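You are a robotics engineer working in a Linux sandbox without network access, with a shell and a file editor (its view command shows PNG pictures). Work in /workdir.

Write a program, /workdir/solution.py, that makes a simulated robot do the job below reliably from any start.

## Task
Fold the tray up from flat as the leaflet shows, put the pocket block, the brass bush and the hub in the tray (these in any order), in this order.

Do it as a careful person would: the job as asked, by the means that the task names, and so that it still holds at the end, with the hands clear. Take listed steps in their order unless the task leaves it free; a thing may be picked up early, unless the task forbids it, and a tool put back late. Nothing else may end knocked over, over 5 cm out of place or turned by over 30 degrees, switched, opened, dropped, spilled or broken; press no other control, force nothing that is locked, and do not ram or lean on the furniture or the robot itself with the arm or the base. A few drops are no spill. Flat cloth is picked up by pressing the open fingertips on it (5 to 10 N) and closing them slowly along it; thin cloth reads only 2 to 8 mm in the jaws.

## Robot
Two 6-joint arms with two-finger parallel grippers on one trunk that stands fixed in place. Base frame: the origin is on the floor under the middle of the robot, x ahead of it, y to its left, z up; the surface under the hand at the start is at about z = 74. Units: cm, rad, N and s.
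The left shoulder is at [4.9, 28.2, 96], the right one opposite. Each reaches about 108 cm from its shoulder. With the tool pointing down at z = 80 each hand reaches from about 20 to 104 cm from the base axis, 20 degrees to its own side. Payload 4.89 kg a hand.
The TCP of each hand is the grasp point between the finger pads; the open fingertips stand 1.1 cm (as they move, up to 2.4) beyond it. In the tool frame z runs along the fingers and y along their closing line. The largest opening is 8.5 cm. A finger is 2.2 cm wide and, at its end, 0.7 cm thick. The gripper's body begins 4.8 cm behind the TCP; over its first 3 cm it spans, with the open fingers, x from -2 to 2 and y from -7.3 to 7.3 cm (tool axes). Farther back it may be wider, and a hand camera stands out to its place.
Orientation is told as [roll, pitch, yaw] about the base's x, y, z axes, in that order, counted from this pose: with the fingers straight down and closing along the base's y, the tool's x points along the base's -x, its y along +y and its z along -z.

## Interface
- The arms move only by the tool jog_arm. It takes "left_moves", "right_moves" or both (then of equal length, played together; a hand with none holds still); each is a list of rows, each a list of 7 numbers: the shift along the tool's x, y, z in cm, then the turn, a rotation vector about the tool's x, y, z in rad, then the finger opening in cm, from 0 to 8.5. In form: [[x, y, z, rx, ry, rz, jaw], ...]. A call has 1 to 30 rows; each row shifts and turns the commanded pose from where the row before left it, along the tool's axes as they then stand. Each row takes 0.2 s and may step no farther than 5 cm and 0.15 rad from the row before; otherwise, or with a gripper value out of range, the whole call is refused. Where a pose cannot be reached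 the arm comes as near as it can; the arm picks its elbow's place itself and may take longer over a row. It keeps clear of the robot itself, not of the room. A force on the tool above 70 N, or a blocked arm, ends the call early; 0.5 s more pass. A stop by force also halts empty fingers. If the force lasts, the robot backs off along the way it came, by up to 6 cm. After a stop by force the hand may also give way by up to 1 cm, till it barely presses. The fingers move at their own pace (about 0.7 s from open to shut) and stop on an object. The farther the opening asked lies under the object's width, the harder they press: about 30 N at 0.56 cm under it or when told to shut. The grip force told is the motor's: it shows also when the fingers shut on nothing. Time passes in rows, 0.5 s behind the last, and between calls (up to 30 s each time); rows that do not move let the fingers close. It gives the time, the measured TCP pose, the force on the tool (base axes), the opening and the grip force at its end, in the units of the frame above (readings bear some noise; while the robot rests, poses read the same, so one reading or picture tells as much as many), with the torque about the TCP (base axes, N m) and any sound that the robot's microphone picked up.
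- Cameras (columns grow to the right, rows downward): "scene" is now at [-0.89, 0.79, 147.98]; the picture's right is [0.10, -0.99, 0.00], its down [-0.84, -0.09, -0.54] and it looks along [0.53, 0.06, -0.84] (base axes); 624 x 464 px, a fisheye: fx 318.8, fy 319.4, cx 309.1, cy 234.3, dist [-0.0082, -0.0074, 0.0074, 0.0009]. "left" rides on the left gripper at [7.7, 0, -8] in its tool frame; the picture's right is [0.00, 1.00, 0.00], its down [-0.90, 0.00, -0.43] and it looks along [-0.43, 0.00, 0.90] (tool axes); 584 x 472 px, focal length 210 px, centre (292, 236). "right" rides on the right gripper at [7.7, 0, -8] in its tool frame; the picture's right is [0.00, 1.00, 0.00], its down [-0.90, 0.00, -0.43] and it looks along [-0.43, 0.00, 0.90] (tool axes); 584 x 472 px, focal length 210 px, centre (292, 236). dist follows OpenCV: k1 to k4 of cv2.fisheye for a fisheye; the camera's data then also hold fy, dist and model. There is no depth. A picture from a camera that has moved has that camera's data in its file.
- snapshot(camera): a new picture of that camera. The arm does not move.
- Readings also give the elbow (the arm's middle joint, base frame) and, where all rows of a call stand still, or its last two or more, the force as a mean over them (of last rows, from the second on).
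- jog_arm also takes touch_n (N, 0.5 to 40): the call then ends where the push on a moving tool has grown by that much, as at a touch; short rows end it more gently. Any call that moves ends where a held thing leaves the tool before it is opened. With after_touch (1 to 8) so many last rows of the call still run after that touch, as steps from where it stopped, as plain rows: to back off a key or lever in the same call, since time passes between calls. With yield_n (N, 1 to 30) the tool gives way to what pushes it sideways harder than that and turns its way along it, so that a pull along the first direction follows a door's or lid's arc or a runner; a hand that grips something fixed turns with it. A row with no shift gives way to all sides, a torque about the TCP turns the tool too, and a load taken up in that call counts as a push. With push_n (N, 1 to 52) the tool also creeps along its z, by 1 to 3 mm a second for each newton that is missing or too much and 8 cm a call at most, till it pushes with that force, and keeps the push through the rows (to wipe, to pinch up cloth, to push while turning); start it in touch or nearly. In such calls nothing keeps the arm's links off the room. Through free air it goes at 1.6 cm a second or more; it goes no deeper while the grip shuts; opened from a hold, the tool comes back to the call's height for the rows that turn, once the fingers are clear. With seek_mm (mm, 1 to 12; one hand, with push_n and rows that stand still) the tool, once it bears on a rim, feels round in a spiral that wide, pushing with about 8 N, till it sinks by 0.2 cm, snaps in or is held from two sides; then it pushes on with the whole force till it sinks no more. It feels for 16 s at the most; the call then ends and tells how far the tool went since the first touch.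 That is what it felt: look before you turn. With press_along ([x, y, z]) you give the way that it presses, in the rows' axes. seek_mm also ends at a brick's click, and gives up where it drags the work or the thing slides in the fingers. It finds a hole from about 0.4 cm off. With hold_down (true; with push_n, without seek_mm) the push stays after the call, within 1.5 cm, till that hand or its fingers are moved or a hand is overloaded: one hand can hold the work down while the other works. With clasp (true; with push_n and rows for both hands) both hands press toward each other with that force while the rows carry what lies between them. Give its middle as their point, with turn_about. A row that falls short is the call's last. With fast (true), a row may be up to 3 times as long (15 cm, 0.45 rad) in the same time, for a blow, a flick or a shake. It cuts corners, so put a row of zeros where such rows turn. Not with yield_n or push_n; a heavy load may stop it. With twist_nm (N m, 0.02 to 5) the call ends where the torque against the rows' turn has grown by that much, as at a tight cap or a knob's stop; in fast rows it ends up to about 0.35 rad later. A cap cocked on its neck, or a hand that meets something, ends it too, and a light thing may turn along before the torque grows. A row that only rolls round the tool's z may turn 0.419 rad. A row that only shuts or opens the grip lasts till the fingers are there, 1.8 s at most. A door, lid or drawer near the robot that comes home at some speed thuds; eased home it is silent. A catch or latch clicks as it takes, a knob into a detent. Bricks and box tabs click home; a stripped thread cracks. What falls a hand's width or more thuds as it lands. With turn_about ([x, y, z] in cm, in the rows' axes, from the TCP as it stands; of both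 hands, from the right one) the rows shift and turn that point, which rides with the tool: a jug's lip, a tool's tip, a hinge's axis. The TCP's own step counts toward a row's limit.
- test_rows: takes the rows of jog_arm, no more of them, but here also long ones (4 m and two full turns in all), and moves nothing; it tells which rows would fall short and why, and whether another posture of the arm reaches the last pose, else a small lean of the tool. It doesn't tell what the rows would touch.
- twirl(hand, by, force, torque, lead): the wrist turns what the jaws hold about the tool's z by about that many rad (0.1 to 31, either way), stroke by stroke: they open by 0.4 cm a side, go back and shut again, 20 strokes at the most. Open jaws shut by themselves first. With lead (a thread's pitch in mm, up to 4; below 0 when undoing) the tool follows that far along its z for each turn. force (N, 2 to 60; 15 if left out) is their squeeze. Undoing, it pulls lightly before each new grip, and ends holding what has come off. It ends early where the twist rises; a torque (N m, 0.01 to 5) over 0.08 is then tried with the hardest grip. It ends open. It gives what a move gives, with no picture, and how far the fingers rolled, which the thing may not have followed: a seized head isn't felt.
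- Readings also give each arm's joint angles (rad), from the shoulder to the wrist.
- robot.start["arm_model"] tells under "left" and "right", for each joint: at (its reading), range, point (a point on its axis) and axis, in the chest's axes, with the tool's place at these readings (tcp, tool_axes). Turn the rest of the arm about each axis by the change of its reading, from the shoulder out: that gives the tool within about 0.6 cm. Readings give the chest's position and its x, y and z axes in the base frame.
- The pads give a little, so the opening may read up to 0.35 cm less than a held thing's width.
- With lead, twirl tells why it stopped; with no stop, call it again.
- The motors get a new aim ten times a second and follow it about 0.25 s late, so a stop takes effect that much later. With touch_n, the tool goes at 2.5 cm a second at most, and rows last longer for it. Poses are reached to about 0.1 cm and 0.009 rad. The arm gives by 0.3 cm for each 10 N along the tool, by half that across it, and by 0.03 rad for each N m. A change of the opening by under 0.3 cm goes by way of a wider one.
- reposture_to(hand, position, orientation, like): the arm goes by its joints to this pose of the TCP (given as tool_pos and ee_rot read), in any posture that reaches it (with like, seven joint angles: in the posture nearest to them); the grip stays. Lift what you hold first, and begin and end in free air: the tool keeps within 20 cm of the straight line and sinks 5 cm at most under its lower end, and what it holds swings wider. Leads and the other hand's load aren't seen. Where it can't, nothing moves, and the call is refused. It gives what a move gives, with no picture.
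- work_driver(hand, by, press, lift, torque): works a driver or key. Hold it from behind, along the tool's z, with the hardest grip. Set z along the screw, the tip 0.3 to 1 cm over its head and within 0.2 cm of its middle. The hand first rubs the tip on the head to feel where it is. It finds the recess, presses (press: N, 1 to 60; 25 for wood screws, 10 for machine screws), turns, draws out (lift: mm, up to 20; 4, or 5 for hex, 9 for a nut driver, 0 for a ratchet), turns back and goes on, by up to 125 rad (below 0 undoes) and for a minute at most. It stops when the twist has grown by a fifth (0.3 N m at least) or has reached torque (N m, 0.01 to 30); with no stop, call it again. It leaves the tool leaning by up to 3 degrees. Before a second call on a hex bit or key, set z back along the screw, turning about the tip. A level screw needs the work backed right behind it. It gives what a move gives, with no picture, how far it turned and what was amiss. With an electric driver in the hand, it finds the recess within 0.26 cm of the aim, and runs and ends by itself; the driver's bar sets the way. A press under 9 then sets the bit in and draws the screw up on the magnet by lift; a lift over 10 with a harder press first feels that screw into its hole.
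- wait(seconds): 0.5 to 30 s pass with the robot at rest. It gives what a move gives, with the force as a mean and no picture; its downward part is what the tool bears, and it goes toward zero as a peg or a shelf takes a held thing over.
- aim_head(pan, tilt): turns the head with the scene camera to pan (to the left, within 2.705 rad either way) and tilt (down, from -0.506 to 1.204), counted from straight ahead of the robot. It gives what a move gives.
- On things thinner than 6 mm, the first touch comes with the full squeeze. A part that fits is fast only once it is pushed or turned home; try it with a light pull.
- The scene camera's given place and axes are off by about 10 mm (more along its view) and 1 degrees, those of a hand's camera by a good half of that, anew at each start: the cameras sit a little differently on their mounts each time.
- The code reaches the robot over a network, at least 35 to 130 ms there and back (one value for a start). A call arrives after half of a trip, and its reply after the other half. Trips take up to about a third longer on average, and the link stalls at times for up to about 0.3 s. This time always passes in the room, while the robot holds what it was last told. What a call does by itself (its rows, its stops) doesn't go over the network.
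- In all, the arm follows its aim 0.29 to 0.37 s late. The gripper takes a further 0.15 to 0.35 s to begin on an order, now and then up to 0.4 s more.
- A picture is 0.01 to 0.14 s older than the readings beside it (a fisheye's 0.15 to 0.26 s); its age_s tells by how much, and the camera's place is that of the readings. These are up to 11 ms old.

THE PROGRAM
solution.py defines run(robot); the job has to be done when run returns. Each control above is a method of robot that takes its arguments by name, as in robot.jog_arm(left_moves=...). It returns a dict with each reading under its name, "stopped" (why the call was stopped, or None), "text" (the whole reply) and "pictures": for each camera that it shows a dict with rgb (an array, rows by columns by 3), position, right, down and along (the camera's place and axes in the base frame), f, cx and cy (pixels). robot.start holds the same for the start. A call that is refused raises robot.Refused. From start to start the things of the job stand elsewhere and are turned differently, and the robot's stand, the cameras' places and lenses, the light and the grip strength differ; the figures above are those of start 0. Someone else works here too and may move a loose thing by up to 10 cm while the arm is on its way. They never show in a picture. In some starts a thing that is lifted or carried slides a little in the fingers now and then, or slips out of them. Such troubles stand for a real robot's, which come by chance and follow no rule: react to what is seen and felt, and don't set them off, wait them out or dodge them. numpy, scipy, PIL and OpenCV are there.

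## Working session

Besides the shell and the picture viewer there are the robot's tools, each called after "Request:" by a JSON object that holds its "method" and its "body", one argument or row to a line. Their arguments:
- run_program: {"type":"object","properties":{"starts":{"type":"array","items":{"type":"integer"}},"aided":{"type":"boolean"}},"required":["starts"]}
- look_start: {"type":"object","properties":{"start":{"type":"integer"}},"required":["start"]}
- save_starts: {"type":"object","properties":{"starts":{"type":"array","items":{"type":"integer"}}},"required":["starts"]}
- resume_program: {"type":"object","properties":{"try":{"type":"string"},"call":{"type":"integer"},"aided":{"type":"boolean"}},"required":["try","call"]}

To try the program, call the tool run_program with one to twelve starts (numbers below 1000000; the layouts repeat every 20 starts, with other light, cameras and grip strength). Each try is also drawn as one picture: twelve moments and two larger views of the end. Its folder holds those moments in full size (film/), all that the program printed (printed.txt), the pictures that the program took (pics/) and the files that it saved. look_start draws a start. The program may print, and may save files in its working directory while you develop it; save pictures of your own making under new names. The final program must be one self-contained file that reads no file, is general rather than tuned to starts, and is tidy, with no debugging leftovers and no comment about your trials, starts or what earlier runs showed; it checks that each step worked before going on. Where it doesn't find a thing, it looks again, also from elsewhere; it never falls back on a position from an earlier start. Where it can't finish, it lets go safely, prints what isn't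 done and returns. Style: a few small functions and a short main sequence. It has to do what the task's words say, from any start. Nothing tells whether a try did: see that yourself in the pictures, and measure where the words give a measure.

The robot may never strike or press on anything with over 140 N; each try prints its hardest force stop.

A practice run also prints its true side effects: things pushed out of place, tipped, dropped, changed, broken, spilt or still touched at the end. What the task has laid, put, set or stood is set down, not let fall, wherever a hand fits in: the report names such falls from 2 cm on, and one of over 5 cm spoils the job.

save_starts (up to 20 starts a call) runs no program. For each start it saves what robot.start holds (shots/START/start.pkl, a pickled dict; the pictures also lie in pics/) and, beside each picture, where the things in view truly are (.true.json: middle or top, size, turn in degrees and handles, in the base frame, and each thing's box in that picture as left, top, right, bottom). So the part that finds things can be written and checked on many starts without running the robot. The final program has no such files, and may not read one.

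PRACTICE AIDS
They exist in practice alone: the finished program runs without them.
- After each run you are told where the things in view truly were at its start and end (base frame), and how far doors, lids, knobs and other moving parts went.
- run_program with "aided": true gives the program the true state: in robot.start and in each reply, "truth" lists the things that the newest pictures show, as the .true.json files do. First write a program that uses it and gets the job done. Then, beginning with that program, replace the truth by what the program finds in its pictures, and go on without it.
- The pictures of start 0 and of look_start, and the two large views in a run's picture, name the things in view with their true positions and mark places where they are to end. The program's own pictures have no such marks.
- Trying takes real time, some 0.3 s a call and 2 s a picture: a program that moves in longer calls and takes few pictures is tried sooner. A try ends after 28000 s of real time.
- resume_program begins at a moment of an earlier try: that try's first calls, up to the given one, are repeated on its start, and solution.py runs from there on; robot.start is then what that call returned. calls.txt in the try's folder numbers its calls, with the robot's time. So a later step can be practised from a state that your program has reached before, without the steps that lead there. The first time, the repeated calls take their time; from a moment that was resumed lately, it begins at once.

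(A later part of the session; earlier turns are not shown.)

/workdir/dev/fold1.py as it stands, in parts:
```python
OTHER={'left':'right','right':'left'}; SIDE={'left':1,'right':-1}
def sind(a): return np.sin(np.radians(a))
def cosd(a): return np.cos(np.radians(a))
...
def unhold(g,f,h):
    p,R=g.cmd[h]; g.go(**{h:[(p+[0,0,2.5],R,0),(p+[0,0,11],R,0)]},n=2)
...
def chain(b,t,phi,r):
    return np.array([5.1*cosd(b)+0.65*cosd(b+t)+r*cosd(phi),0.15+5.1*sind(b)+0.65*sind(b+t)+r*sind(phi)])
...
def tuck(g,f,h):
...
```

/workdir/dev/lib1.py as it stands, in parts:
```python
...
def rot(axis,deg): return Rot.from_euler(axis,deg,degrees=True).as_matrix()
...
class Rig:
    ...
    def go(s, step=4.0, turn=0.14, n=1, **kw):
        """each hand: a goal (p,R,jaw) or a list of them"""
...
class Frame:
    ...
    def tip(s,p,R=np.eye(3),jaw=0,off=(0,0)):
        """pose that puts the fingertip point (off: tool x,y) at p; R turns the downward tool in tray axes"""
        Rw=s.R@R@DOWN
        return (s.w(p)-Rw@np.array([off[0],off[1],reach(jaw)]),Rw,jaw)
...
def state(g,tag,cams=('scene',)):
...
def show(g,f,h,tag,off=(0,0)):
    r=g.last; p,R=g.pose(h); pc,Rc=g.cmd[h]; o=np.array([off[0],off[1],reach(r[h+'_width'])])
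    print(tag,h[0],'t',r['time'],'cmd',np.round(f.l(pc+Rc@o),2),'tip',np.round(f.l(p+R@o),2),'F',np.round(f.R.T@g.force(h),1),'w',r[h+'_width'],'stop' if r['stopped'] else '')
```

```bash
cd /workdir && cat dev/lib1.py dev/fold1.py > solution.py && cat >> solution.py <<'EOF'
def run(robot):
    g=Rig(robot); f=Frame([62.6,6.6],-17.3)
    tuck(g,f,'left')
EOF
tail -5 runs/013_start0/calls.txt; cat dev/mont.py; ls start0/pics
```

```text
94 226.1 s snapshot
95 226.2 s snapshot
96 228.9 s jog_arm
97 229.0 s snapshot
98 229.1 s snapshot
import sys,glob,cv2,numpy as np
run=sorted(glob.glob(f'runs/{sys.argv[1]}*'))[0]; fs=sorted(f for f in glob.glob(run+'/pics/*.png') if '/000_' not in f)
sel=sys.argv[2] if len(sys.argv)>2 else ':'
fs=[fs[i] for i in eval(sel)] if sel.startswith('[') else eval(f'fs[{sel}]')
cols=int(sys.argv[3]) if len(sys.argv)>3 else 3; sc=float(sys.argv[4]) if len(sys.argv)>4 else 0.8
ims=[]
for f in fs:
    im=cv2.imread(f)
    if 'scene' not in f: im=im[::-1,::-1]
    im=cv2.resize(im,(int(584*sc),int(472*sc)),interpolation=cv2.INTER_AREA if sc<1 else cv2.INTER_CUBIC); cv2.putText(im,f.split('/')[-1][:-4],(4,18),0,0.6,(0,255,255),2); ims.append(im)
while len(ims)%cols: ims.append(ims[0]*0)
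cv2.imwrite('mine/m.png',np.vstack([np.hstack(ims[i:i+cols]) for i in range(0,len(ims),cols)]))
print(len(glob.glob(run+'/pics/*.png'))-3,'pictures')
000_left.json
000_left.png
000_right.json
000_right.png
000_scene.json
000_scene.png
```

Request:
{"method": "resume_program", "body": {
  "try": "013_start0",
  "call": 98,
  "aided": true
}}

```text
start 0: the program ran to its end; ended at 260 s after 43 calls; force stops 0; side effects: none; picture: runs/014_start0/film.png
truly, at the start (base frame, cm): tray middle [62.6, 6.7, 74.1], turned -107.0 degrees; pocket block middle [63.9, 34.2, 75.1], turned -90.0 degrees; tray inside top [63.0, 6.6, 74.3], turned -107.0 degrees; brass bush middle [76.1, -9.9, 75.6], turned 118.0 degrees; hub middle [62.8, -21.3, 75.3], turned 105.0 degrees; tray left front ear middle [58.3, 21.9, 74.1], turned to 0.0 degrees (shut 90.0, open 0.0); tray left wall top middle [67.4, 22.3, 74.1], turned to 0.0 degrees (shut 90.0, open 0.0); tray left inner wall middle [68.2, 25.0, 74.1], turned to 0.0 degrees (shut 90.0, open 0.0); tray left outer wall middle [66.5, 19.5, 74.1], turned to 0.0 degrees (shut 90.0, open 0.0); tray right inner wall middle [57.0, -11.6, 74.1], turned to 0.0 degrees (shut 90.0, open 0.0); tray right back ear middle [66.9, -8.4, 74.1], turned to 0.0 degrees (shut 90.0, open 0.0); tray right wall top middle [57.8, -8.8, 74.1], turned to 0.0 degrees (shut 90.0, open 0.0); tray left back ear middle [74.7, 16.8, 74.1], turned to 0.0 degrees (shut 90.0, open 0.0); tray right outer wall middle [58.7, -6.1, 74.1], turned to 0.0 degrees (shut 90.0, open 0.0); tray front wall middle [54.3, 9.3, 74.1], turned to 0.0 degrees (shut 90.0, open 0.0); tray back wall middle [70.9, 4.2, 74.1], turned to 0.0 degrees (shut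 90.0, open 0.0)
truly, at the end (base frame, cm): tray middle [62.7, 7.0, 74.1], turned -107.0 degrees; pocket block middle [63.9, 34.2, 75.1], turned -90.0 degrees; tray inside top [63.0, 6.9, 74.3], turned -107.0 degrees; brass bush middle [76.1, -9.9, 75.6], turned 118.0 degrees; hub middle [62.8, -21.3, 75.3], turned 105.0 degrees; tray left inner wall middle [66.3, 18.9, 80.5], turned to 68.0 degrees (shut 90.0, open 0.0); tray left wall top middle [66.8, 20.5, 78.5], turned to 17.7 degrees (shut 90.0, open 0.0); tray left back ear middle [69.8, 16.4, 77.1], turned to 78.1 degrees (shut 90.0, open 0.0); tray left front ear middle [62.1, 18.8, 77.1], turned to 78.1 degrees (shut 90.0, open 0.0); tray left outer wall middle [66.3, 18.9, 76.2], turned to 51.4 degrees (shut 90.0, open 0.0); tray right front ear middle [55.4, -2.6, 77.0], turned to 72.1 degrees (shut 90.0, open 0.0); tray right back ear middle [63.2, -5.0, 77.0], turned to 71.6 degrees (shut 90.0, open 0.0); tray front wall middle [56.3, 9.0, 76.7], turned to 78.5 degrees (shut 90.0, open 0.0); tray back wall middle [69.0, 5.1, 76.7], turned to 78.5 degrees (shut 90.0, open 0.0); tray right outer wall middle [58.7, -5.8, 74.2], turned to 0.1 degrees (shut 90.0, open 0.0); tray right wall top middle [57.8, -8.5, 74.2], turned to -0.0 degrees (shut 90.0, open 0.0)
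truly, parts that move: tray left front ear turns from 90 (shut) to 0 (open) degrees: 0 at the start, 0 to 151.4 on the way, 78.1 at the end; tray left wall top turns from 90 (shut) to 0 (open) degrees: 0 at the start, 0 to 37.2 on the way, 17.7 at the end; tray left inner wall turns from 90 (shut) to 0 (open) degrees: 0 at the start, 0 to 115.2 on the way, 68 at the end; tray left outer wall turns from 90 (shut) to 0 (open) degrees: 0 at the start, -0.1 to 93.1 on the way, 51.4 at the end; tray right inner wall turns from 90 (shut) to 0 (open) degrees: 0 at the start, 0 to 0 on the way, -0 at the end; tray right back ear turns from 90 (shut) to 0 (open) degrees: 0 at the start, 0 to 153 on the way, 71.6 at the end; tray right wall top turns from 90 (shut) to 0 (open) degrees: 0 at the start, 0 to 0 on the way, -0 at the end; tray left back ear turns from 90 (shut) to 0 (open) degrees: 0 at the start, 0 to 150.2 on the way, 78.1 at the end
[-0.01  6.83  5.67] F [1.9 0.6 2. ] w 6.58 
## dn tray [62.5, 6.7, 74.1] -107.0 0 F=75.3 B=74.5 lfe=89.1 lbe=89.1 rfe=76.2 rbe=76.7 lo=88.7 lt=15.0 li=81.4
dn200 l t 237.3 cmd [-0.    6.89  4.3 ] tip [-0.01  6.92  4.27] F [ 0.1 -0.4  1.3] w 6.58 
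## dn tray [62.5, 6.7, 74.1] -107.0 0 F=75.3 B=74.5 lfe=91.2 lbe=91.4 rfe=76.2 rbe=76.7 lo=90.4 lt=15.0 li=99.0
dn225 l t 239.0 cmd [-0.    7.64  2.96] tip [-0.06  7.52  3.32] F [-0.3 -3.9 10.5] w 6.72 
## dn tray [62.5, 6.7, 74.1] -107.0 0 F=75.5 B=74.9 lfe=89.5 lbe=89.4 rfe=76.2 rbe=76.7 lo=89.5 lt=17.2 li=111.0
closed l t 241.4 cmd [-0.    7.64  2.91] tip [-0.06  7.63  3.06] F [-2.1 -2.2  8.5] w 3.74 
## closed tray [62.5, 6.7, 74.1] -107.0 0 F=76.3 B=76.0 lfe=89.4 lbe=89.4 rfe=76.2 rbe=76.1 lo=89.4 lt=20.9 li=111.3
in235 l t 244.0 cmd [-0.    8.08  2.54] tip [-0.01  8.03  2.93] F [-1.4 -6.9 12.2] w 3.3 
## in grip 13.4 tray [62.5, 6.7, 74.1] -107.0 0 F=77.1 B=76.9 lfe=89.4 lbe=89.4 rfe=75.9 rbe=75.6 lo=89.5 lt=22.8 li=114.1
[]
in245 l t 245.8 cmd [-0.    8.58  2.25] tip [-0.01  8.37  2.87] F [-1.3 -7.9 17.6] w 3.08 
## in grip 23.6 tray [62.5, 6.8, 74.1] -107.0 0 F=77.4 B=77.3 lfe=89.4 lbe=89.4 rfe=75.7 rbe=75.3 lo=89.5 lt=24.1 li=115.2
[]
in255 l t 247.5 cmd [-0.    9.13  2.05] tip [-0.01  8.69  2.79] F [ -2.7 -11.   19.9] w 2.99 
## in grip 27.8 tray [62.6, 6.8, 74.1] -107.0 0 F=77.6 B=77.5 lfe=89.4 lbe=89.4 rfe=75.3 rbe=74.9 lo=89.5 lt=26.1 li=115.1
[]
in265 l t 249.2 cmd [-0.    9.72  1.92] tip [0.02 9.16 2.65] F [ -0.9 -13.7  19.1] w 2.94 
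## in grip 25.5 tray [62.6, 6.9, 74.1] -107.0 0 F=77.9 B=77.9 lfe=89.4 lbe=89.4 rfe=74.4 rbe=74.0 lo=89.4 lt=29.0 li=114.6
[]
in275 l t 251.6 cmd [-0.   10.31  1.88] tip [0.03 9.77 2.44] F [ -1.9 -13.6  16.5] w 2.71 
## in grip 24.6 tray [62.7, 7.1, 74.1] -107.0 0 F=78.7 B=78.6 lfe=89.4 lbe=89.4 rfe=72.7 rbe=72.3 lo=89.4 lt=33.9 li=114.4
[]
shut l t 253.2 cmd [-0.   10.68  1.87] tip [ 0.05 10.24  2.28] F [ -1.7 -11.1  14.7] w 2.54 
['chest axes: [[1.0, 0.0, 0.001], [0.0, 1.0, 0.0004], [-0.001, -0.0004, 1.0]]', 'head pan, tilt: [0.103, 1.004]'] {'right_mean force', 'left_mean force', "left joints allow a turn about the tool's z of"}
## shut tray [62.7, 7.1, 74.1] -107.0 0 F=79.2 B=79.2 lfe=89.4 lbe=89.4 rfe=71.7 rbe=71.3 lo=89.4 lt=37.2 li=114.8
## opened tray [62.7, 7.1, 74.1] -107.0 0 F=78.5 B=78.5 lfe=89.3 lbe=89.3 rfe=72.1 rbe=71.6 lo=89.1 lt=30.7 li=110.3
## up tray [62.7, 7.0, 74.1] -107.0 0 F=78.5 B=78.5 lfe=78.1 lbe=78.1 rfe=72.1 rbe=71.6 lo=51.4 lt=17.7 li=68.0
```

```bash
cd /workdir && head -8 runs/014_start0/printed.txt && python dev/mont.py 014 '[0,2,4,5,8,9,10,11,12,13,22,23]' 3 0.85
```

```text
turned l t 230.7 cmd [0.   7.44 6.78] tip [-0.06  7.43  6.79] F [-1.1  0.4  1.7] w 0.0 
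## turned tray [62.5, 6.7, 74.1] -107.0 0 F=75.4 B=74.6 lfe=93.0 lbe=92.8 rfe=76.2 rbe=76.7 lo=91.1 lt=16.6 li=60.3
open l t 234.0 cmd [-0.    7.44  6.8 ] tip [-0.    7.46  6.79] F [-0.5 -0.6  2.3] w 6.58 
## open tray [62.5, 6.7, 74.1] -107.0 0 F=75.3 B=74.5 lfe=87.4 lbe=87.3 rfe=76.2 rbe=76.7 lo=83.1 lt=14.9 li=72.2
dn180 l t 235.6 cmd [-0.    6.79  5.68] tip [-0.01  6.83  5.67] F [1.9 0.6 2. ] w 6.58 
## dn tray [62.5, 6.7, 74.1] -107.0 0 F=75.3 B=74.5 lfe=89.1 lbe=89.1 rfe=76.2 rbe=76.7 lo=88.7 lt=15.0 li=81.4
dn200 l t 237.3 cmd [-0.    6.89  4.3 ] tip [-0.01  6.92  4.27] F [ 0.1 -0.4  1.3] w 6.58 
## dn tray [62.5, 6.7, 74.1] -107.0 0 F=75.3 B=74.5 lfe=91.2 lbe=91.4 rfe=76.2 rbe=76.7 lo=90.4 lt=15.0 li=99.0
26 pictures
```

View /workdir/mine/m.png

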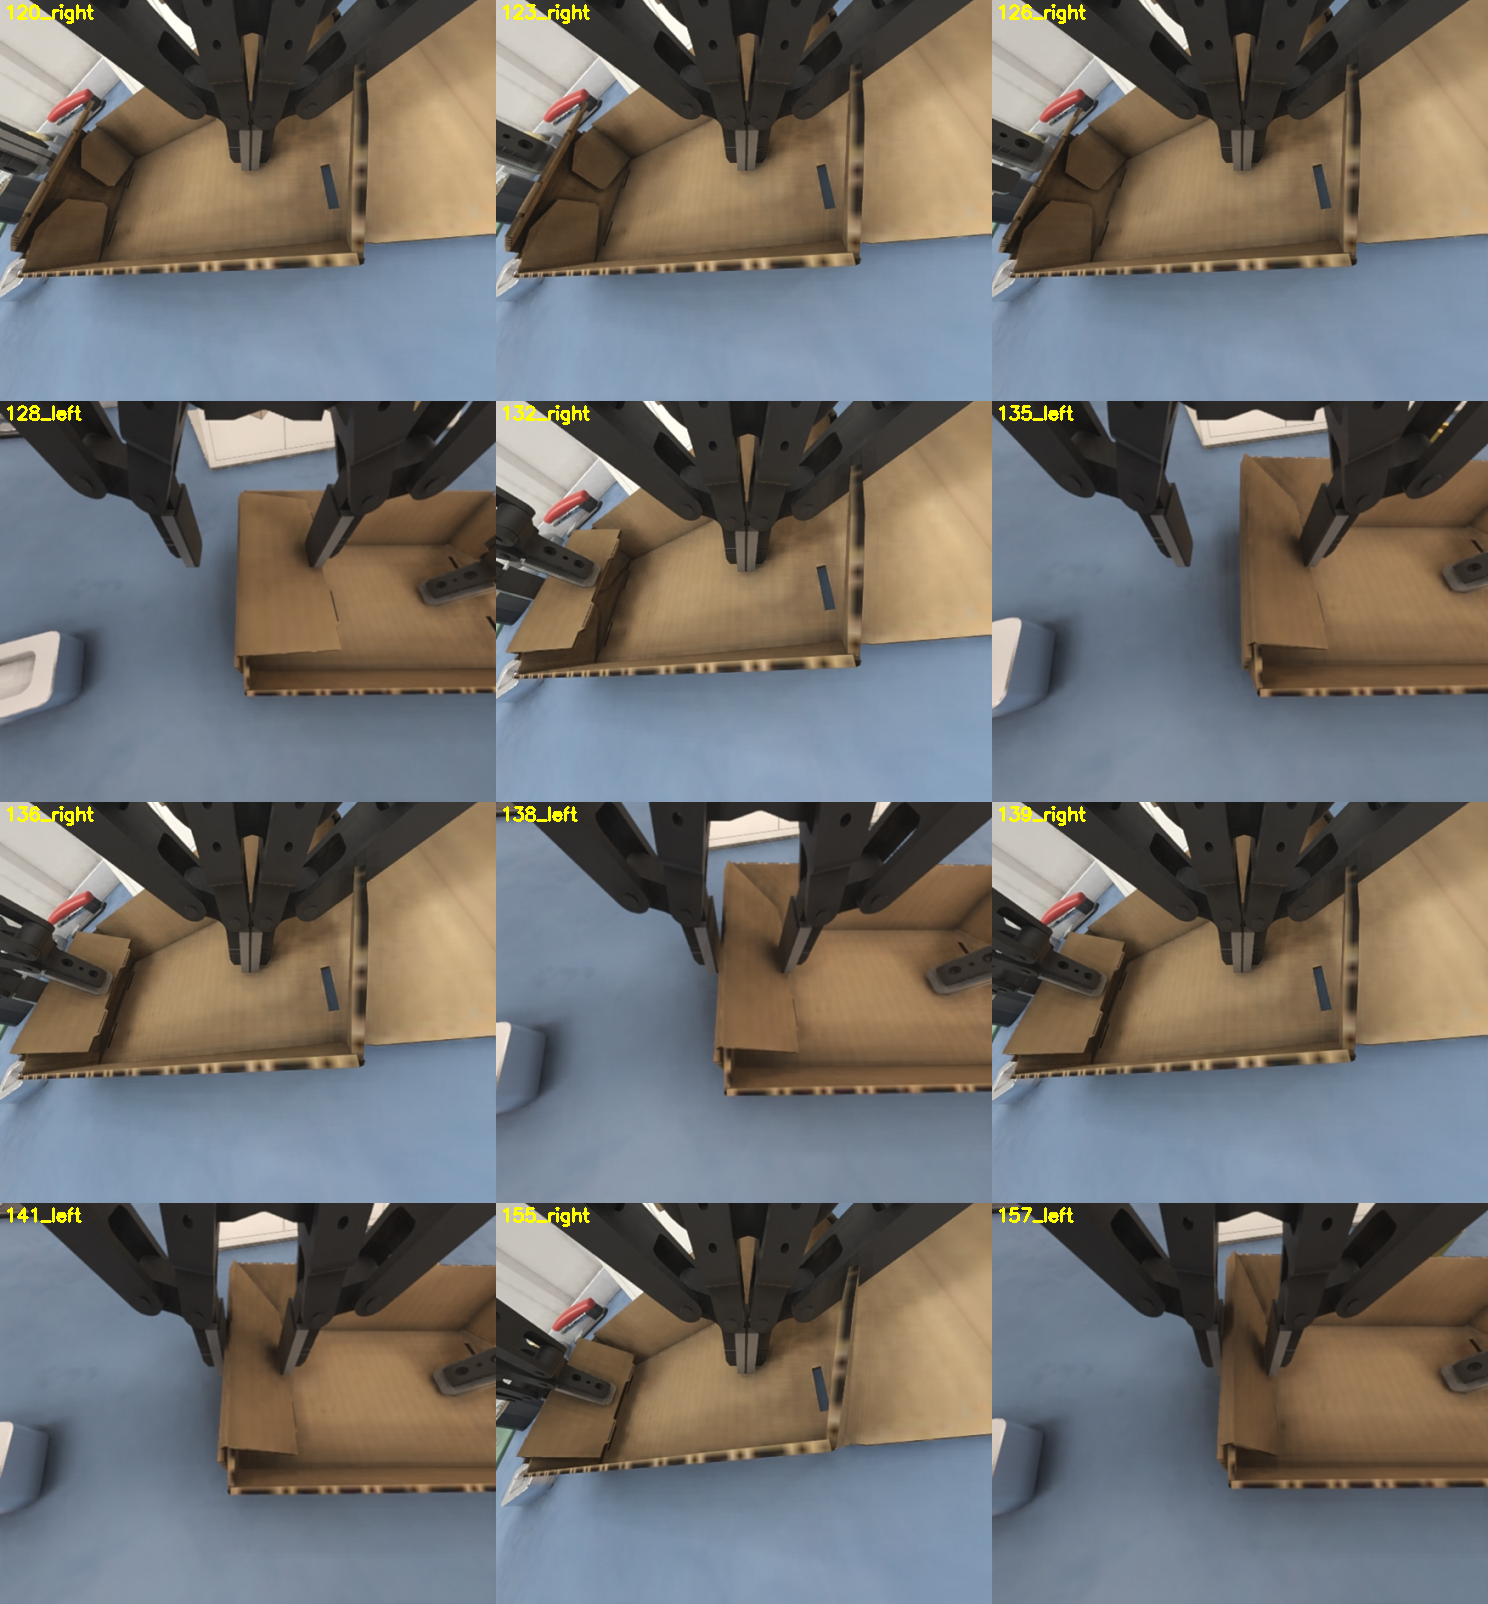

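```bash
cd /workdir && grep -h "^##" runs/0{05,06,07,08,09,10}*/printed.txt | grep -E "(F|B)=1[2-9][0-9]|rest" | cut -c1-170 | head -50
```

```text
## at 130 tray [62.7, 6.7, 74.1] -107.0 0 F=129.9 B=0.0 lfe=0.0 lbe=0.0 rfe=0.0 rbe=0.0 lo=0.0 lt=-0.0 ro=0.0 rt=-0.0 ri=-0.0
## top tray [62.8, 6.7, 74.1] -107.0 0 F=154.4 B=0.0 lfe=-52.2 lbe=0.0 rfe=-52.2 rbe=0.0 lo=0.0 lt=-0.0 li=-0.0 ro=0.0 rt=-0.0
## rest tray [62.8, 6.7, 74.1] -107.0 0 F=80.9 B=0.0 lfe=-34.0 lbe=0.0 rfe=-34.0 rbe=0.0 lo=0.0 lt=-0.0 ro=0.0 rt=-0.0 ri=-0.0
## top tray [62.8, 6.7, 74.1] -107.0 0 F=80.9 B=150.9 lfe=-34.0 lbe=-40.1 rfe=-33.9 rbe=-40.1 lo=0.2 lt=-0.0 ro=0.1 rt=-0.0 ri=-0.0
## rest tray [62.8, 6.7, 74.1] -107.0 0 F=80.9 B=80.2 lfe=-34.0 lbe=-31.6 rfe=-33.9 rbe=-31.7 lo=0.2 lt=-0.0 li=-0.0 ro=0.1 rt=-0.0
## ear top tray [61.3, 0.1, 74.1] -103.0 0 F=136.6 B=80.0 lfe=-0.1 lbe=-31.1 rfe=-33.4 rbe=-27.9 lo=-0.1 lt=1.7 li=-0.0 ro=0.6 rt=0.2
## ear rest tray [61.4, 0.3, 74.1] -103.0 0 F=80.9 B=80.1 lfe=-5.8 lbe=-31.1 rfe=-33.4 rbe=-27.9 lo=0.1 lt=1.2 li=-0.0 ro=0.5 rt=0.2
## ear rest tray [61.4, 0.3, 74.1] -103.0 0 F=80.9 B=80.1 lfe=-5.8 lbe=-31.1 rfe=-33.4 rbe=-27.9 lo=0.1 lt=1.2 li=-0.0 ro=0.5 rt=0.2
## ear top tray [62.3, 0.3, 74.1] -100.0 0 F=138.5 B=80.0 lfe=-16.6 lbe=-31.1 rfe=-34.0 rbe=-27.9 lo=0.1 lt=1.2 li=-0.0 ro=1.3 rt=0.9
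## ear rest tray [62.5, 0.2, 74.1] -99.0 0 F=84.5 B=80.2 lfe=-16.5 lbe=-31.9 rfe=-34.0 lo=0.1 lt=1.1 li=-0.0 ro=2.2 rt=1.7 ri=1.4
## ear rest tray [63.1, 0.2, 74.1] -96.0 0 F=84.1 B=79.1 lfe=-16.5 lbe=-27.7 rfe=-33.8 rbe=-23.7 lo=0.1 lt=1.1 li=-0.0 ro=0.5 rt=1.2
## top tray [62.9, 6.8, 74.1] -107.0 0 F=134.3
## rest tray [62.9, 6.8, 74.1] -107.0 0 F=68.9
## top tray [62.8, 6.8, 74.1] -108.0 0 F=68.8 B=135.8 lbe=-2.8 rbe=-2.8
## rest tray [62.8, 6.8, 74.1] -108.0 0 F=68.8 B=80.8 lbe=-1.2 rbe=-1.2
## ear rest tray [62.9, 6.8, 74.1] -108.0 0 F=65.8 B=80.8 lfe=81.4 lbe=-1.2 rbe=-1.2
## ear rest tray [62.9, 6.8, 74.1] -108.0 0 F=65.8 B=77.8 lfe=81.3 lbe=77.3 rbe=-1.2
## ear rest tray [62.9, 6.8, 74.1] -108.0 0 F=66.2 B=77.8 lfe=80.5 lbe=77.2 rfe=77.9 rbe=-1.1
## ear rest tray [63.0, 6.8, 74.1] -108.0 0 F=66.2 B=77.1 lfe=80.5 lbe=77.2 rfe=77.9 rbe=76.7
```

```bash
cd /workdir && python - <<'EOF'
import cv2,glob
fs=sorted(glob.glob('runs/014_start0/pics/*right.png'))
im=cv2.imread(fs[0])[::-1,::-1]; a=cv2.resize(im[100:340,0:240],None,fx=3,fy=3,interpolation=cv2.INTER_CUBIC)
im=cv2.imread(fs[-3])[::-1,::-1]; b=cv2.resize(im[100:340,0:240],None,fx=3,fy=3,interpolation=cv2.INTER_CUBIC)
import numpy as np
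cv2.imwrite('mine/m.png',(255*(np.hstack([a,b])/255.)**0.7).astype('uint8'))
EOF
```

```text
(no output)
```

View /workdir/mine/m.png

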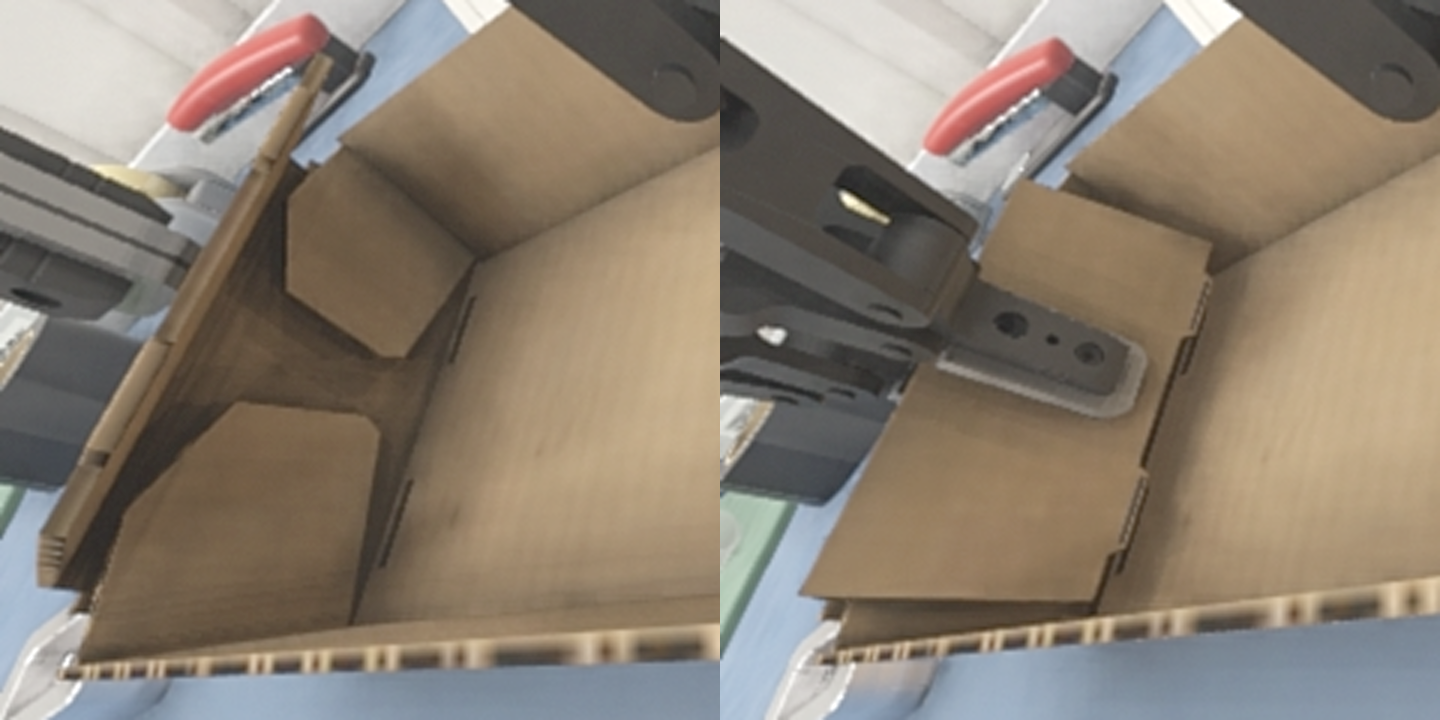

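```bash
cd /workdir && ls runs/; ls runs/001*/pics | head -40; cat runs/001*/pics/$(ls runs/001*/pics | grep left.json | tail -1)
```

```text
002_start0
003_start0
004_start0
005_start0
006_start0
007_start0
008_start0
009_start0
010_start0
011_start0
012_start0
013_start0
014_start0ls: cannot access 'runs/001*/pics': No such file or directory
ls: cannot access 'runs/001*/pics': No such file or directory
cat: 'runs/001*/pics/': No such file or directory
```

```bash
cd /workdir && cat shots/0/pics/000_left.true.json | head -c 2500; python - <<'EOF'
import pickle
s=pickle.load(open('/workdir/shots/0/start.pkl','rb'))
print(s.keys()); print({k:(v if k!='rgb' else v.shape) for k,v in s['pictures']['scene'].items()}); print({k:(v if k!='rgb' else v.shape) for k,v in s['pictures']['left'].items()}); print(s['arm_model']['left'])
EOF
```

```text
{"time_s": 0.0, "things": [{"name": "tray", "centre": [62.6, 6.7, 74.1], "size": [21.6, 12.3, 0.3], "yaw": -107.0, "tilt": 0, "foot_top_z": [74.0, 74.3], "box": [104, 126, 257, 243]}, {"name": "pocket block", "centre": [63.9, 34.2, 75.1], "size": [8.0, 4.8, 2.2], "yaw": -90.0, "tilt": 0, "foot_top_z": [74.0, 76.2], "box": [329, 184, 387, 218]}, {"name": "tray inside", "top": [63.0, 6.6, 74.3], "size": [17.2, 9.6], "yaw": -107.0}, {"name": "brass bush", "centre": [76.1, -9.9, 75.6], "size": [3.8, 3.8, 3.2], "yaw": 118.0, "tilt": 0, "foot_top_z": [74.0, 77.2], "box": [86, 255, 120, 281]}, {"name": "hub", "centre": [62.8, -21.3, 75.3], "size": [5.4, 5.4, 2.6], "yaw": 105.0, "tilt": 0, "foot_top_z": [74.0, 76.6], "box": [0, 176, 25, 211]}, {"name": "tray left front ear", "centre": [58.3, 21.9, 74.1], "handles": [[59.3, 23.9, 74.1]], "moves": "turns", "axis": [0.96, -0.29, 0.0], "pivot": [57.3, 19.3, 74.1], "now": 0.0, "shut_open": [90.0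, 0.0], "box": [255, 139, 297, 181]}, {"name": "tray left wall top", "centre": [67.4, 22.3, 74.1], "moves": "turns", "axis": [0.96, -0.29, 0.0], "pivot": [67.3, 22.0, 74.1], "now": 0.0, "shut_open": [90.0, 0.0], "box": [270, 185, 293, 250]}, {"name": "tray left inner wall", "centre": [68.2, 25.0, 74.1], "handles": [[68.7, 26.6, 74.1]], "moves": "turns", "axis": [0.96, -0.29, 0.0], "pivot": [67.5, 22.6, 74.1], "now": 0.0, "shut_open": [90.0, 0.0], "box": [274, 187, 322, 256]}, {"name": "tray left outer wall", "centre": [66.5, 19.5, 74.1], "moves": "turns", "axis": [0.96, -0.29, 0.0], "pivot": [65.8, 17.1, 74.1], "now": 0.0, "shut_open": [90.0, 0.0], "box": [241, 174, 290, 251]}, {"name": "tray right inner wall", "centre": [57.0, -11.6, 74.1], "handles": [[56.5, -13.2, 74.1]], "moves": "turns", "axis": [-0.96, 0.29, 0.0], "pivot": [57.7, -9.2, 74.1], "now": 0.0, "shut_open": [90.0, 0.0], "box": [18, 105, 71, 197]}, {"name": "tray right back ear", "centre": [66.9, -8.4, 74.1], "handles": [[65.9, -10.4, 74.1]], "moves": "turns", "axis": [-0.96, 0.29, 0.0], "pivot": [67.9, -5.9, 74.1], "now": 0.0, "shut_open": [90.0, 0.0], "box": [74, 201, 114, 235]}, {"name": "tray right wall top", "centre": [57.8, -8.8, 74.1], "moves": "turns", "axis": [-0.96, 0.29, 0.0], "pivot": [57.9, -8.5, 74.1], "now": 0.0, "shut_open": [90.0, 0.0], "box": [58, 115, 75, 198]}, {"name": "tray left back ear", "centre": [74.7, 16.8, 74.1], "handles": [[74.9, 19.1, 74.1]], "moves": "turns", "axis": [0.96, -0.29, 0.0], "pivot": [74.1, 14.2, 74.1], "now": 0.0, "shutdict_keys(['stopped', 'text', 'time', 'left_tool_pos', 'left_ee_rot', 'left_ft_force', 'left_moment', 'left_width', 'left_gripper_force', 'left_joint angles', 'left_elbow', 'right_tool_pos', 'right_ee_rot', 'right_ft_force', 'right_moment', 'right_width',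 'right_gripper_force', 'right_joint angles', 'right_elbow', 'chest position', 'chest axes', 'head pan, tilt', 'pictures', 'arm_model'])
{'position': array([ -0.89,   0.79, 147.98]), 'right': array([ 0.1027, -0.9947,  0.    ]), 'down': array([-0.839 , -0.0866, -0.5372]), 'along': array([ 0.5343,  0.0551, -0.8435]), 'f': 318.8, 'cx': 309.1, 'cy': 234.3, 'fy': 319.4, 'dist': array([-0.0082, -0.0074,  0.0074,  0.0009]), 'model': 'fisheye', 'age_s': 0.242, 'rgb': (464, 624, 3)}
{'position': array([ 54.26,  23.98, 107.84]), 'right': array([ 2.6e-03,  1.0e+00, -1.0e-04]), 'down': array([ 0.9024, -0.0023,  0.4309]), 'along': array([ 0.4309, -0.0012, -0.9024]), 'f': 210.3, 'cx': 292.0, 'cy': 236.0, 'age_s': 0.02, 'rgb': (472, 584, 3)}
{'at': [0.08168, 0.24452, 0.0, 1.66941, 1.91393, 1.5708, 0.08168], 'range': [[-2.96706, 2.96706], [-1.65806, 1.95477], [0.0, 0.0], [0.03491, 2.86234], [-1.15192, 4.76475], [-2.96706, 2.96706], [-3.05433, 3.05433]], 'point': [[6.0, 42.0, 0.0], [4.88, 28.25, 0.0], [4.88, 28.25, 0.0], [16.2, 40.46, 41.24], [52.99, 37.45, 28.05], [51.96, 24.8, 28.05], [61.92, 23.98, 18.05]], 'axis': [[0.0, 0.0, -1.0], [0.0815, 0.9967, 0.0], [0.0, 0.0, 0.0], [0.0815, 0.9967, 0.0], [-0.0815, -0.9967, 0.0], [0.9967, -0.0815, 0.0], [0.0, 0.0, 1.0]], 'slides': [False, False, False, False, False, False, False], 'tcp': [61.92, 23.98, 3.84], 'tool_axes': [[-1.0, 0.0, 0.0], [0.0, 1.0, 0.0], [0.0, 0.0, -1.0]]}
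```

```bash
cd /workdir && grep -n -E "CALL|prise|dropped|hold|ears" runs/013_start0/printed.txt | cut -c1-200 | tail -12; sed -n 62,98p runs/013_start0/calls.txt | tr '\n' ';'; ls runs/002_start0/pics | head -30
```

```text
14:## prised tray [62.5, 6.7, 74.1] -107.0 0 F=79.2 B=46.9
15:## dropped tray [62.5, 6.7, 74.1] -107.0 0 F=79.2 B=19.0
21:hold r t 141.7 cmd [-0.14 -3.12 -0.81] tip [ 0.05 -3.1   0.12] F [ 0.7 -0.8 17.7] w 0.0 
22:## ears tray [62.5, 6.7, 74.1] -108.0 0 F=76.1 B=75.8 lfe=77.8 lbe=77.2
23:hold l t 172.8 cmd [-0.18  2.91 -0.76] tip [-0.01  2.99  0.13] F [-1.4  0.1 21. ] w 0.0 
24:## ears tray [62.5, 6.6, 74.1] -108.0 0 F=76.6 B=75.8 lfe=77.8 lbe=77.2 rfe=76.8 rbe=79.6
25:hold r t 207.2 cmd [-0.13 -5.95 -1.24] tip [-0.03 -6.06  0.12] F [-2.2 -4.5 29.2] w 0.0 
26:CALL MARK 207.2
28:prise 9.0 10.7 4.41 [-3.3  9.4  8.1] 11.9
29:## prised tray [62.6, 6.6, 74.1] -107.0 0 F=76.5 B=75.7 lfe=77.8 lbe=77.2 rfe=76.2 rbe=77.2 li=46.7
30:## dropped tray [62.6, 6.6, 74.1] -107.0 0 F=76.5 B=75.7 lfe=77.8 lbe=77.2 rfe=76.2 rbe=77.2 li=20.0
39:CALL MARK 2 228.9
62 169.7 s jog_arm;63 171.2 s jog_arm;64 172.8 s jog_arm;65 174.5 s jog_arm;66 180.3 s jog_arm;67 184.4 s jog_arm;68 187.2 s jog_arm;69 193.0 s jog_arm;70 196.1 s jog_arm;71 196.2 s snapshot;72 197.9 s jog_arm;73 201.1 s jog_arm;74 202.4 s jog_arm;75 204.2 s jog_arm;76 205.7 s jog_arm;77 207.2 s jog_arm;78 208.6 s jog_arm;79 209.9 s jog_arm;80 211.8 s jog_arm;81 213.0 s jog_arm;82 214.9 s jog_arm;83 215.0 s snapshot;84 216.3 s jog_arm;85 216.4 s snapshot;86 217.3 s jog_arm;87 220.1 s jog_arm;88 220.1 s snapshot;89 220.2 s snapshot;90 222.9 s jog_arm;91 223.2 s snapshot;92 223.3 s snapshot;93 226.1 s jog_arm;94 226.1 s snapshot;95 226.2 s snapshot;96 228.9 s jog_arm;97 229.0 s snapshot;98 229.1 s snapshot;000_left.json
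000_left.png
000_right.json
000_right.png
000_scene.json
000_scene.png
002_left.json
002_left.png
004_left.json
004_left.png
007_left.json
007_left.png
009_left.json
009_left.png
011_left.json
011_left.png
014_left.json
014_left.png
015_scene.json
015_scene.png
```

```bash
cd /workdir && cat > dev/fold2.py <<'EOF'
def steady(g,f,k):
    s=SIDE[k]; RY=rot('z',-90*s)
    def at(j,z): return f.tip([0,s*11.0,z],RY,j)
    g.go(**{k:[at(8.5,10),at(8.5,6.5)]}); state(g,'above',(k,))
    for z in (5.8,5.5,5.2):
        g.go(**{k:at(8.5,z)},n=3); show(g,f,k,'down'); state(g,'down',(k,))
    for j,z in ((7.8,5.05),(7.1,4.9),(6.4,4.7),(5.7,4.55)):
        g.go(**{k:at(j,z)},n=3); show(g,f,k,'close'); state(g,'close',(k,))
def flap2(g,f,h):
    s=SIDE[h]; k=OTHER[h]; o=(-1.1,0); C=(h,k); RY=rot('z',-90*s)
    def at(u,z): return f.tip([0,s*(16.6+u),z],RY,off=o)
    def face(b,t,phi):
        n=np.array([sind(phi),-cosd(phi)])
        p=chain(b,t,phi,4.8)+0.15*n-[0.15,1.2] if phi<90 else chain(b,t,phi,3.6)+0.05*n
        return at(p[0]-5.75,p[1])
    def path(*keys): return [face(*(np.array(a)+(np.array(b)-a)*i/5)) for a,b in zip(keys,keys[1:]) for i in range(1,6)]
    g.go(**{h:at(5.2,0.7)})
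    K=[(0,0,24),(8,5,52),(45,5,90),(90,10,135),(91,45,165)]
    for a,b in zip(K,K[1:]):
        g.go(**{h:path(a,b)},n=2); show(g,f,h,str(b),o); state(g,str(b),(k,))
    print('CALL MARK 2',g.last['time'])
EOF
cat dev/lib1.py dev/fold1.py dev/fold2.py > solution.py && cat >> solution.py <<'EOF'
def run(robot):
    g=Rig(robot); f=Frame([62.6,6.6],-17.3)
    unhold(g,f,'right')
    steady(g,f,'right')
    flap2(g,f,'left')
    tuck(g,f,'left')
EOF
```

```text
(no output)
```

Request:
{"method": "resume_program", "body": {
  "try": "013_start0",
  "call": 85,
  "aided": true
}}

```text
start 0: the program ran to its end; ended at 283 s after 69 calls; force stops 0; side effects: none; picture: runs/015_start0/film.png
truly, at the start (base frame, cm): tray middle [62.6, 6.7, 74.1], turned -107.0 degrees; pocket block middle [63.9, 34.2, 75.1], turned -90.0 degrees; tray inside top [63.0, 6.6, 74.3], turned -107.0 degrees; brass bush middle [76.1, -9.9, 75.6], turned 118.0 degrees; hub middle [62.8, -21.3, 75.3], turned 105.0 degrees; tray left front ear middle [58.3, 21.9, 74.1], turned to 0.0 degrees (shut 90.0, open 0.0); tray left wall top middle [67.4, 22.3, 74.1], turned to 0.0 degrees (shut 90.0, open 0.0); tray left inner wall middle [68.2, 25.0, 74.1], turned to 0.0 degrees (shut 90.0, open 0.0); tray left outer wall middle [66.5, 19.5, 74.1], turned to 0.0 degrees (shut 90.0, open 0.0); tray right inner wall middle [57.0, -11.6, 74.1], turned to 0.0 degrees (shut 90.0, open 0.0); tray right back ear middle [66.9, -8.4, 74.1], turned to 0.0 degrees (shut 90.0, open 0.0); tray right wall top middle [57.8, -8.8, 74.1], turned to 0.0 degrees (shut 90.0, open 0.0); tray left back ear middle [74.7, 16.8, 74.1], turned to 0.0 degrees (shut 90.0, open 0.0); tray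 right outer wall middle [58.7, -6.1, 74.1], turned to 0.0 degrees (shut 90.0, open 0.0); tray front wall middle [54.3, 9.3, 74.1], turned to 0.0 degrees (shut 90.0, open 0.0); tray back wall middle [70.9, 4.2, 74.1], turned to 0.0 degrees (shut 90.0, open 0.0)
truly, at the end (base frame, cm): tray middle [62.2, 6.7, 74.1], turned -107.0 degrees; pocket block middle [63.9, 34.2, 75.1], turned -90.0 degrees; tray inside top [62.6, 6.6, 74.3], turned -107.0 degrees; brass bush middle [76.1, -9.9, 75.6], turned 118.0 degrees; hub middle [62.8, -21.3, 75.3], turned 105.0 degrees; tray right back ear middle [62.8, -5.0, 77.0], turned to 78.8 degrees (shut 90.0, open 0.0); tray right front ear middle [55.1, -2.8, 77.0], turned to 75.8 degrees (shut 90.0, open 0.0); tray right outer wall middle [58.2, -6.1, 74.2], turned to 0.9 degrees (shut 90.0, open 0.0); tray right wall top middle [57.4, -8.9, 74.2], turned to 0.0 degrees (shut 90.0, open 0.0); tray left back ear middle [69.3, 16.1, 77.0], turned to 77.3 degrees (shut 90.0, open 0.0); tray left front ear middle [61.7, 18.4, 77.0], turned to 77.7 degrees (shut 90.0, open 0.0); tray right inner wall middle [56.5, -11.6, 74.3], turned to -0.0 degrees (shut 90.0, open 0.0); tray left outer wall middle [66.2, 19.5, 74.2], turned to 0.2 degrees (shut 90.0, open 0.0); tray left inner wall middle [67.6, 24.2, 76.1], turned to 45.4 degrees (shut 90.0, open 0.0); tray left wall top middle [67.0, 22.2, 74.2], turned to 1.9 degrees (shut 90.0, open 0.0); tray back wall middle [68.5, 4.7, 76.7], turned to 79.0 degrees (shut 90.0, open 0.0)
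truly, parts that move: tray left front ear turns from 90 (shut) to 0 (open) degrees: 0 at the start, 0 to 151.4 on the way, 77.7 at the end; tray left wall top turns from 90 (shut) to 0 (open) degrees: 0 at the start, 0 to 12.6 on the way, 1.9 at the end; tray left inner wall turns from 90 (shut) to 0 (open) degrees: 0 at the start, 0 to 81.7 on the way, 45.4 at the end; tray left outer wall turns from 90 (shut) to 0 (open) degrees: 0 at the start, -0.2 to 6.2 on the way, 0.2 at the end; tray right inner wall turns from 90 (shut) to 0 (open) degrees: 0 at the start, 0 to 0 on the way, -0 at the end; tray right back ear turns from 90 (shut) to 0 (open) degrees: 0 at the start, 0 to 153 on the way, 78.8 at the end; tray right wall top turns from 90 (shut) to 0 (open) degrees: 0 at the start, 0 to 0 on the way, 0 at the end; tray left back ear turns from 90 (shut) to 0 (open) degrees: 0 at the start, 0 to 150.2 on the way, 77.3 at the end
 l t 259.7 cmd [-0.    6.79  5.66] tip [-0.06  6.85  5.65] F [1.  0.7 0.4] w 6.47 
## dn tray [62.3, 6.7, 74.9] -107.0 4 B=92.0 lfe=77.9 lbe=77.4 rfe=81.8 rbe=85.7 lt=1.9 li=45.6 ro=4.3
dn200 l t 261.3 cmd [-0.    6.89  4.27] tip [-0.08  6.97  4.2 ] F [ 0.7 -0.3 -0.4] w 6.47 
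## dn tray [62.3, 6.7, 74.9] -107.0 4 B=92.0 lfe=77.9 lbe=77.4 rfe=81.8 rbe=85.7 lt=1.9 li=45.6 ro=4.2
dn225 l t 263.0 cmd [-0.    7.64  2.9 ] tip [-0.01  7.74  2.82] F [0.8 0.1 0.9] w 6.47 
## dn tray [62.3, 6.7, 74.9] -107.0 4 B=92.0 lfe=77.9 lbe=77.4 rfe=81.8 rbe=85.6 lt=1.9 li=45.6 ro=4.1
closed l t 265.5 cmd [-0.    7.64  2.9 ] tip [0.09 7.74 2.74] F [ 0.4 -0.1 -0.5] w 3.69 
## closed tray [62.3, 6.7, 74.9] -107.0 4 B=92.0 lfe=80.5 lbe=80.5 rfe=81.7 rbe=85.5 lt=1.9 li=45.6 ro=4.0
in235 l t 267.5 cmd [-0.    8.08  2.51] tip [0.   8.24 2.42] F [-0.7  0.5  0.3] w 3.01 
## in grip 0.2 tray [62.3, 6.7, 74.8] -107.0 4 B=92.0 lfe=82.9 lbe=83.0 rfe=81.6 rbe=85.5 lt=1.9 li=45.6 ro=3.7
[]
in245 l t 269.4 cmd [-0.    8.58  2.2 ] tip [-0.01  8.72  2.13] F [-0.5 -0.7 -1.1] w 2.49 
## in grip 0.2 tray [62.2, 6.7, 74.8] -107.0 3 B=92.0 lfe=83.3 lbe=83.3 rfe=81.6 rbe=85.4 lt=1.9 li=45.6 ro=3.6
[]
in255 l t 271.4 cmd [-0.    9.13  1.98] tip [-0.05  9.28  1.92] F [-0.6  0.6  0. ] w 1.86 
## in grip 0.0 tray [62.2, 6.7, 74.8] -107.0 3 B=92.0 lfe=83.5 lbe=83.5 rfe=81.5 rbe=85.4 lt=1.9 li=45.6 ro=3.4
[]
in265 l t 273.5 cmd [-0.    9.72  1.86] tip [-0.05  9.8   1.78] F [-0.1 -0.3  0. ] w 1.28 
## in grip 0.2 tray [62.2, 6.7, 74.7] -107.0 3 B=92.1 lfe=84.2 lbe=84.2 rfe=81.5 rbe=85.3 lt=1.9 li=45.6 ro=3.2
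[]
in275 l t 275.6 cmd [-0.   10.31  1.84] tip [ 0.02 10.35  1.79] F [-0.4  0.2  1. ] w 0.69 
## in grip 0.0 tray [62.2, 6.7, 74.7] -107.0 3 B=92.0 lfe=84.3 lbe=84.4 rfe=81.4 rbe=85.2 lt=1.9 li=45.6 ro=3.2
[]
shut l t 278.1 cmd [-0.   10.68  1.85] tip [-0.04 10.69  1.67] F [-0.5 -2.8 -0.1] w 0.41 
['chest axes: [[1.0, 0.0, 0.0001], [0.0, 1.0, 0.0], [-0.0001, 0.0, 1.0]]', 'head pan, tilt: [0.103, 1.004]'] {'left_mean force', "left joints allow a turn about the tool's z of", 'right_mean force'}
## shut tray [62.2, 6.7, 74.7] -107.0 3 B=92.0 lfe=86.7 lbe=86.7 rfe=80.9 rbe=84.6 lt=1.9 li=45.6 ro=2.8
## opened tray [62.2, 6.7, 74.6] -107.0 3 B=92.0 lfe=77.8 lbe=77.4 rfe=80.8 rbe=84.5 lt=2.0 li=45.6 ro=2.7
STOP stopped in row 3 (right hand): the held thing left the tool; the commanded pose is now the measured one
## up tray [62.2, 6.7, 74.1] -107.0 0 B=79.0 lfe=77.7 lbe=77.3 rfe=75.8 rbe=78.8 lt=1.9 li=45.4
```

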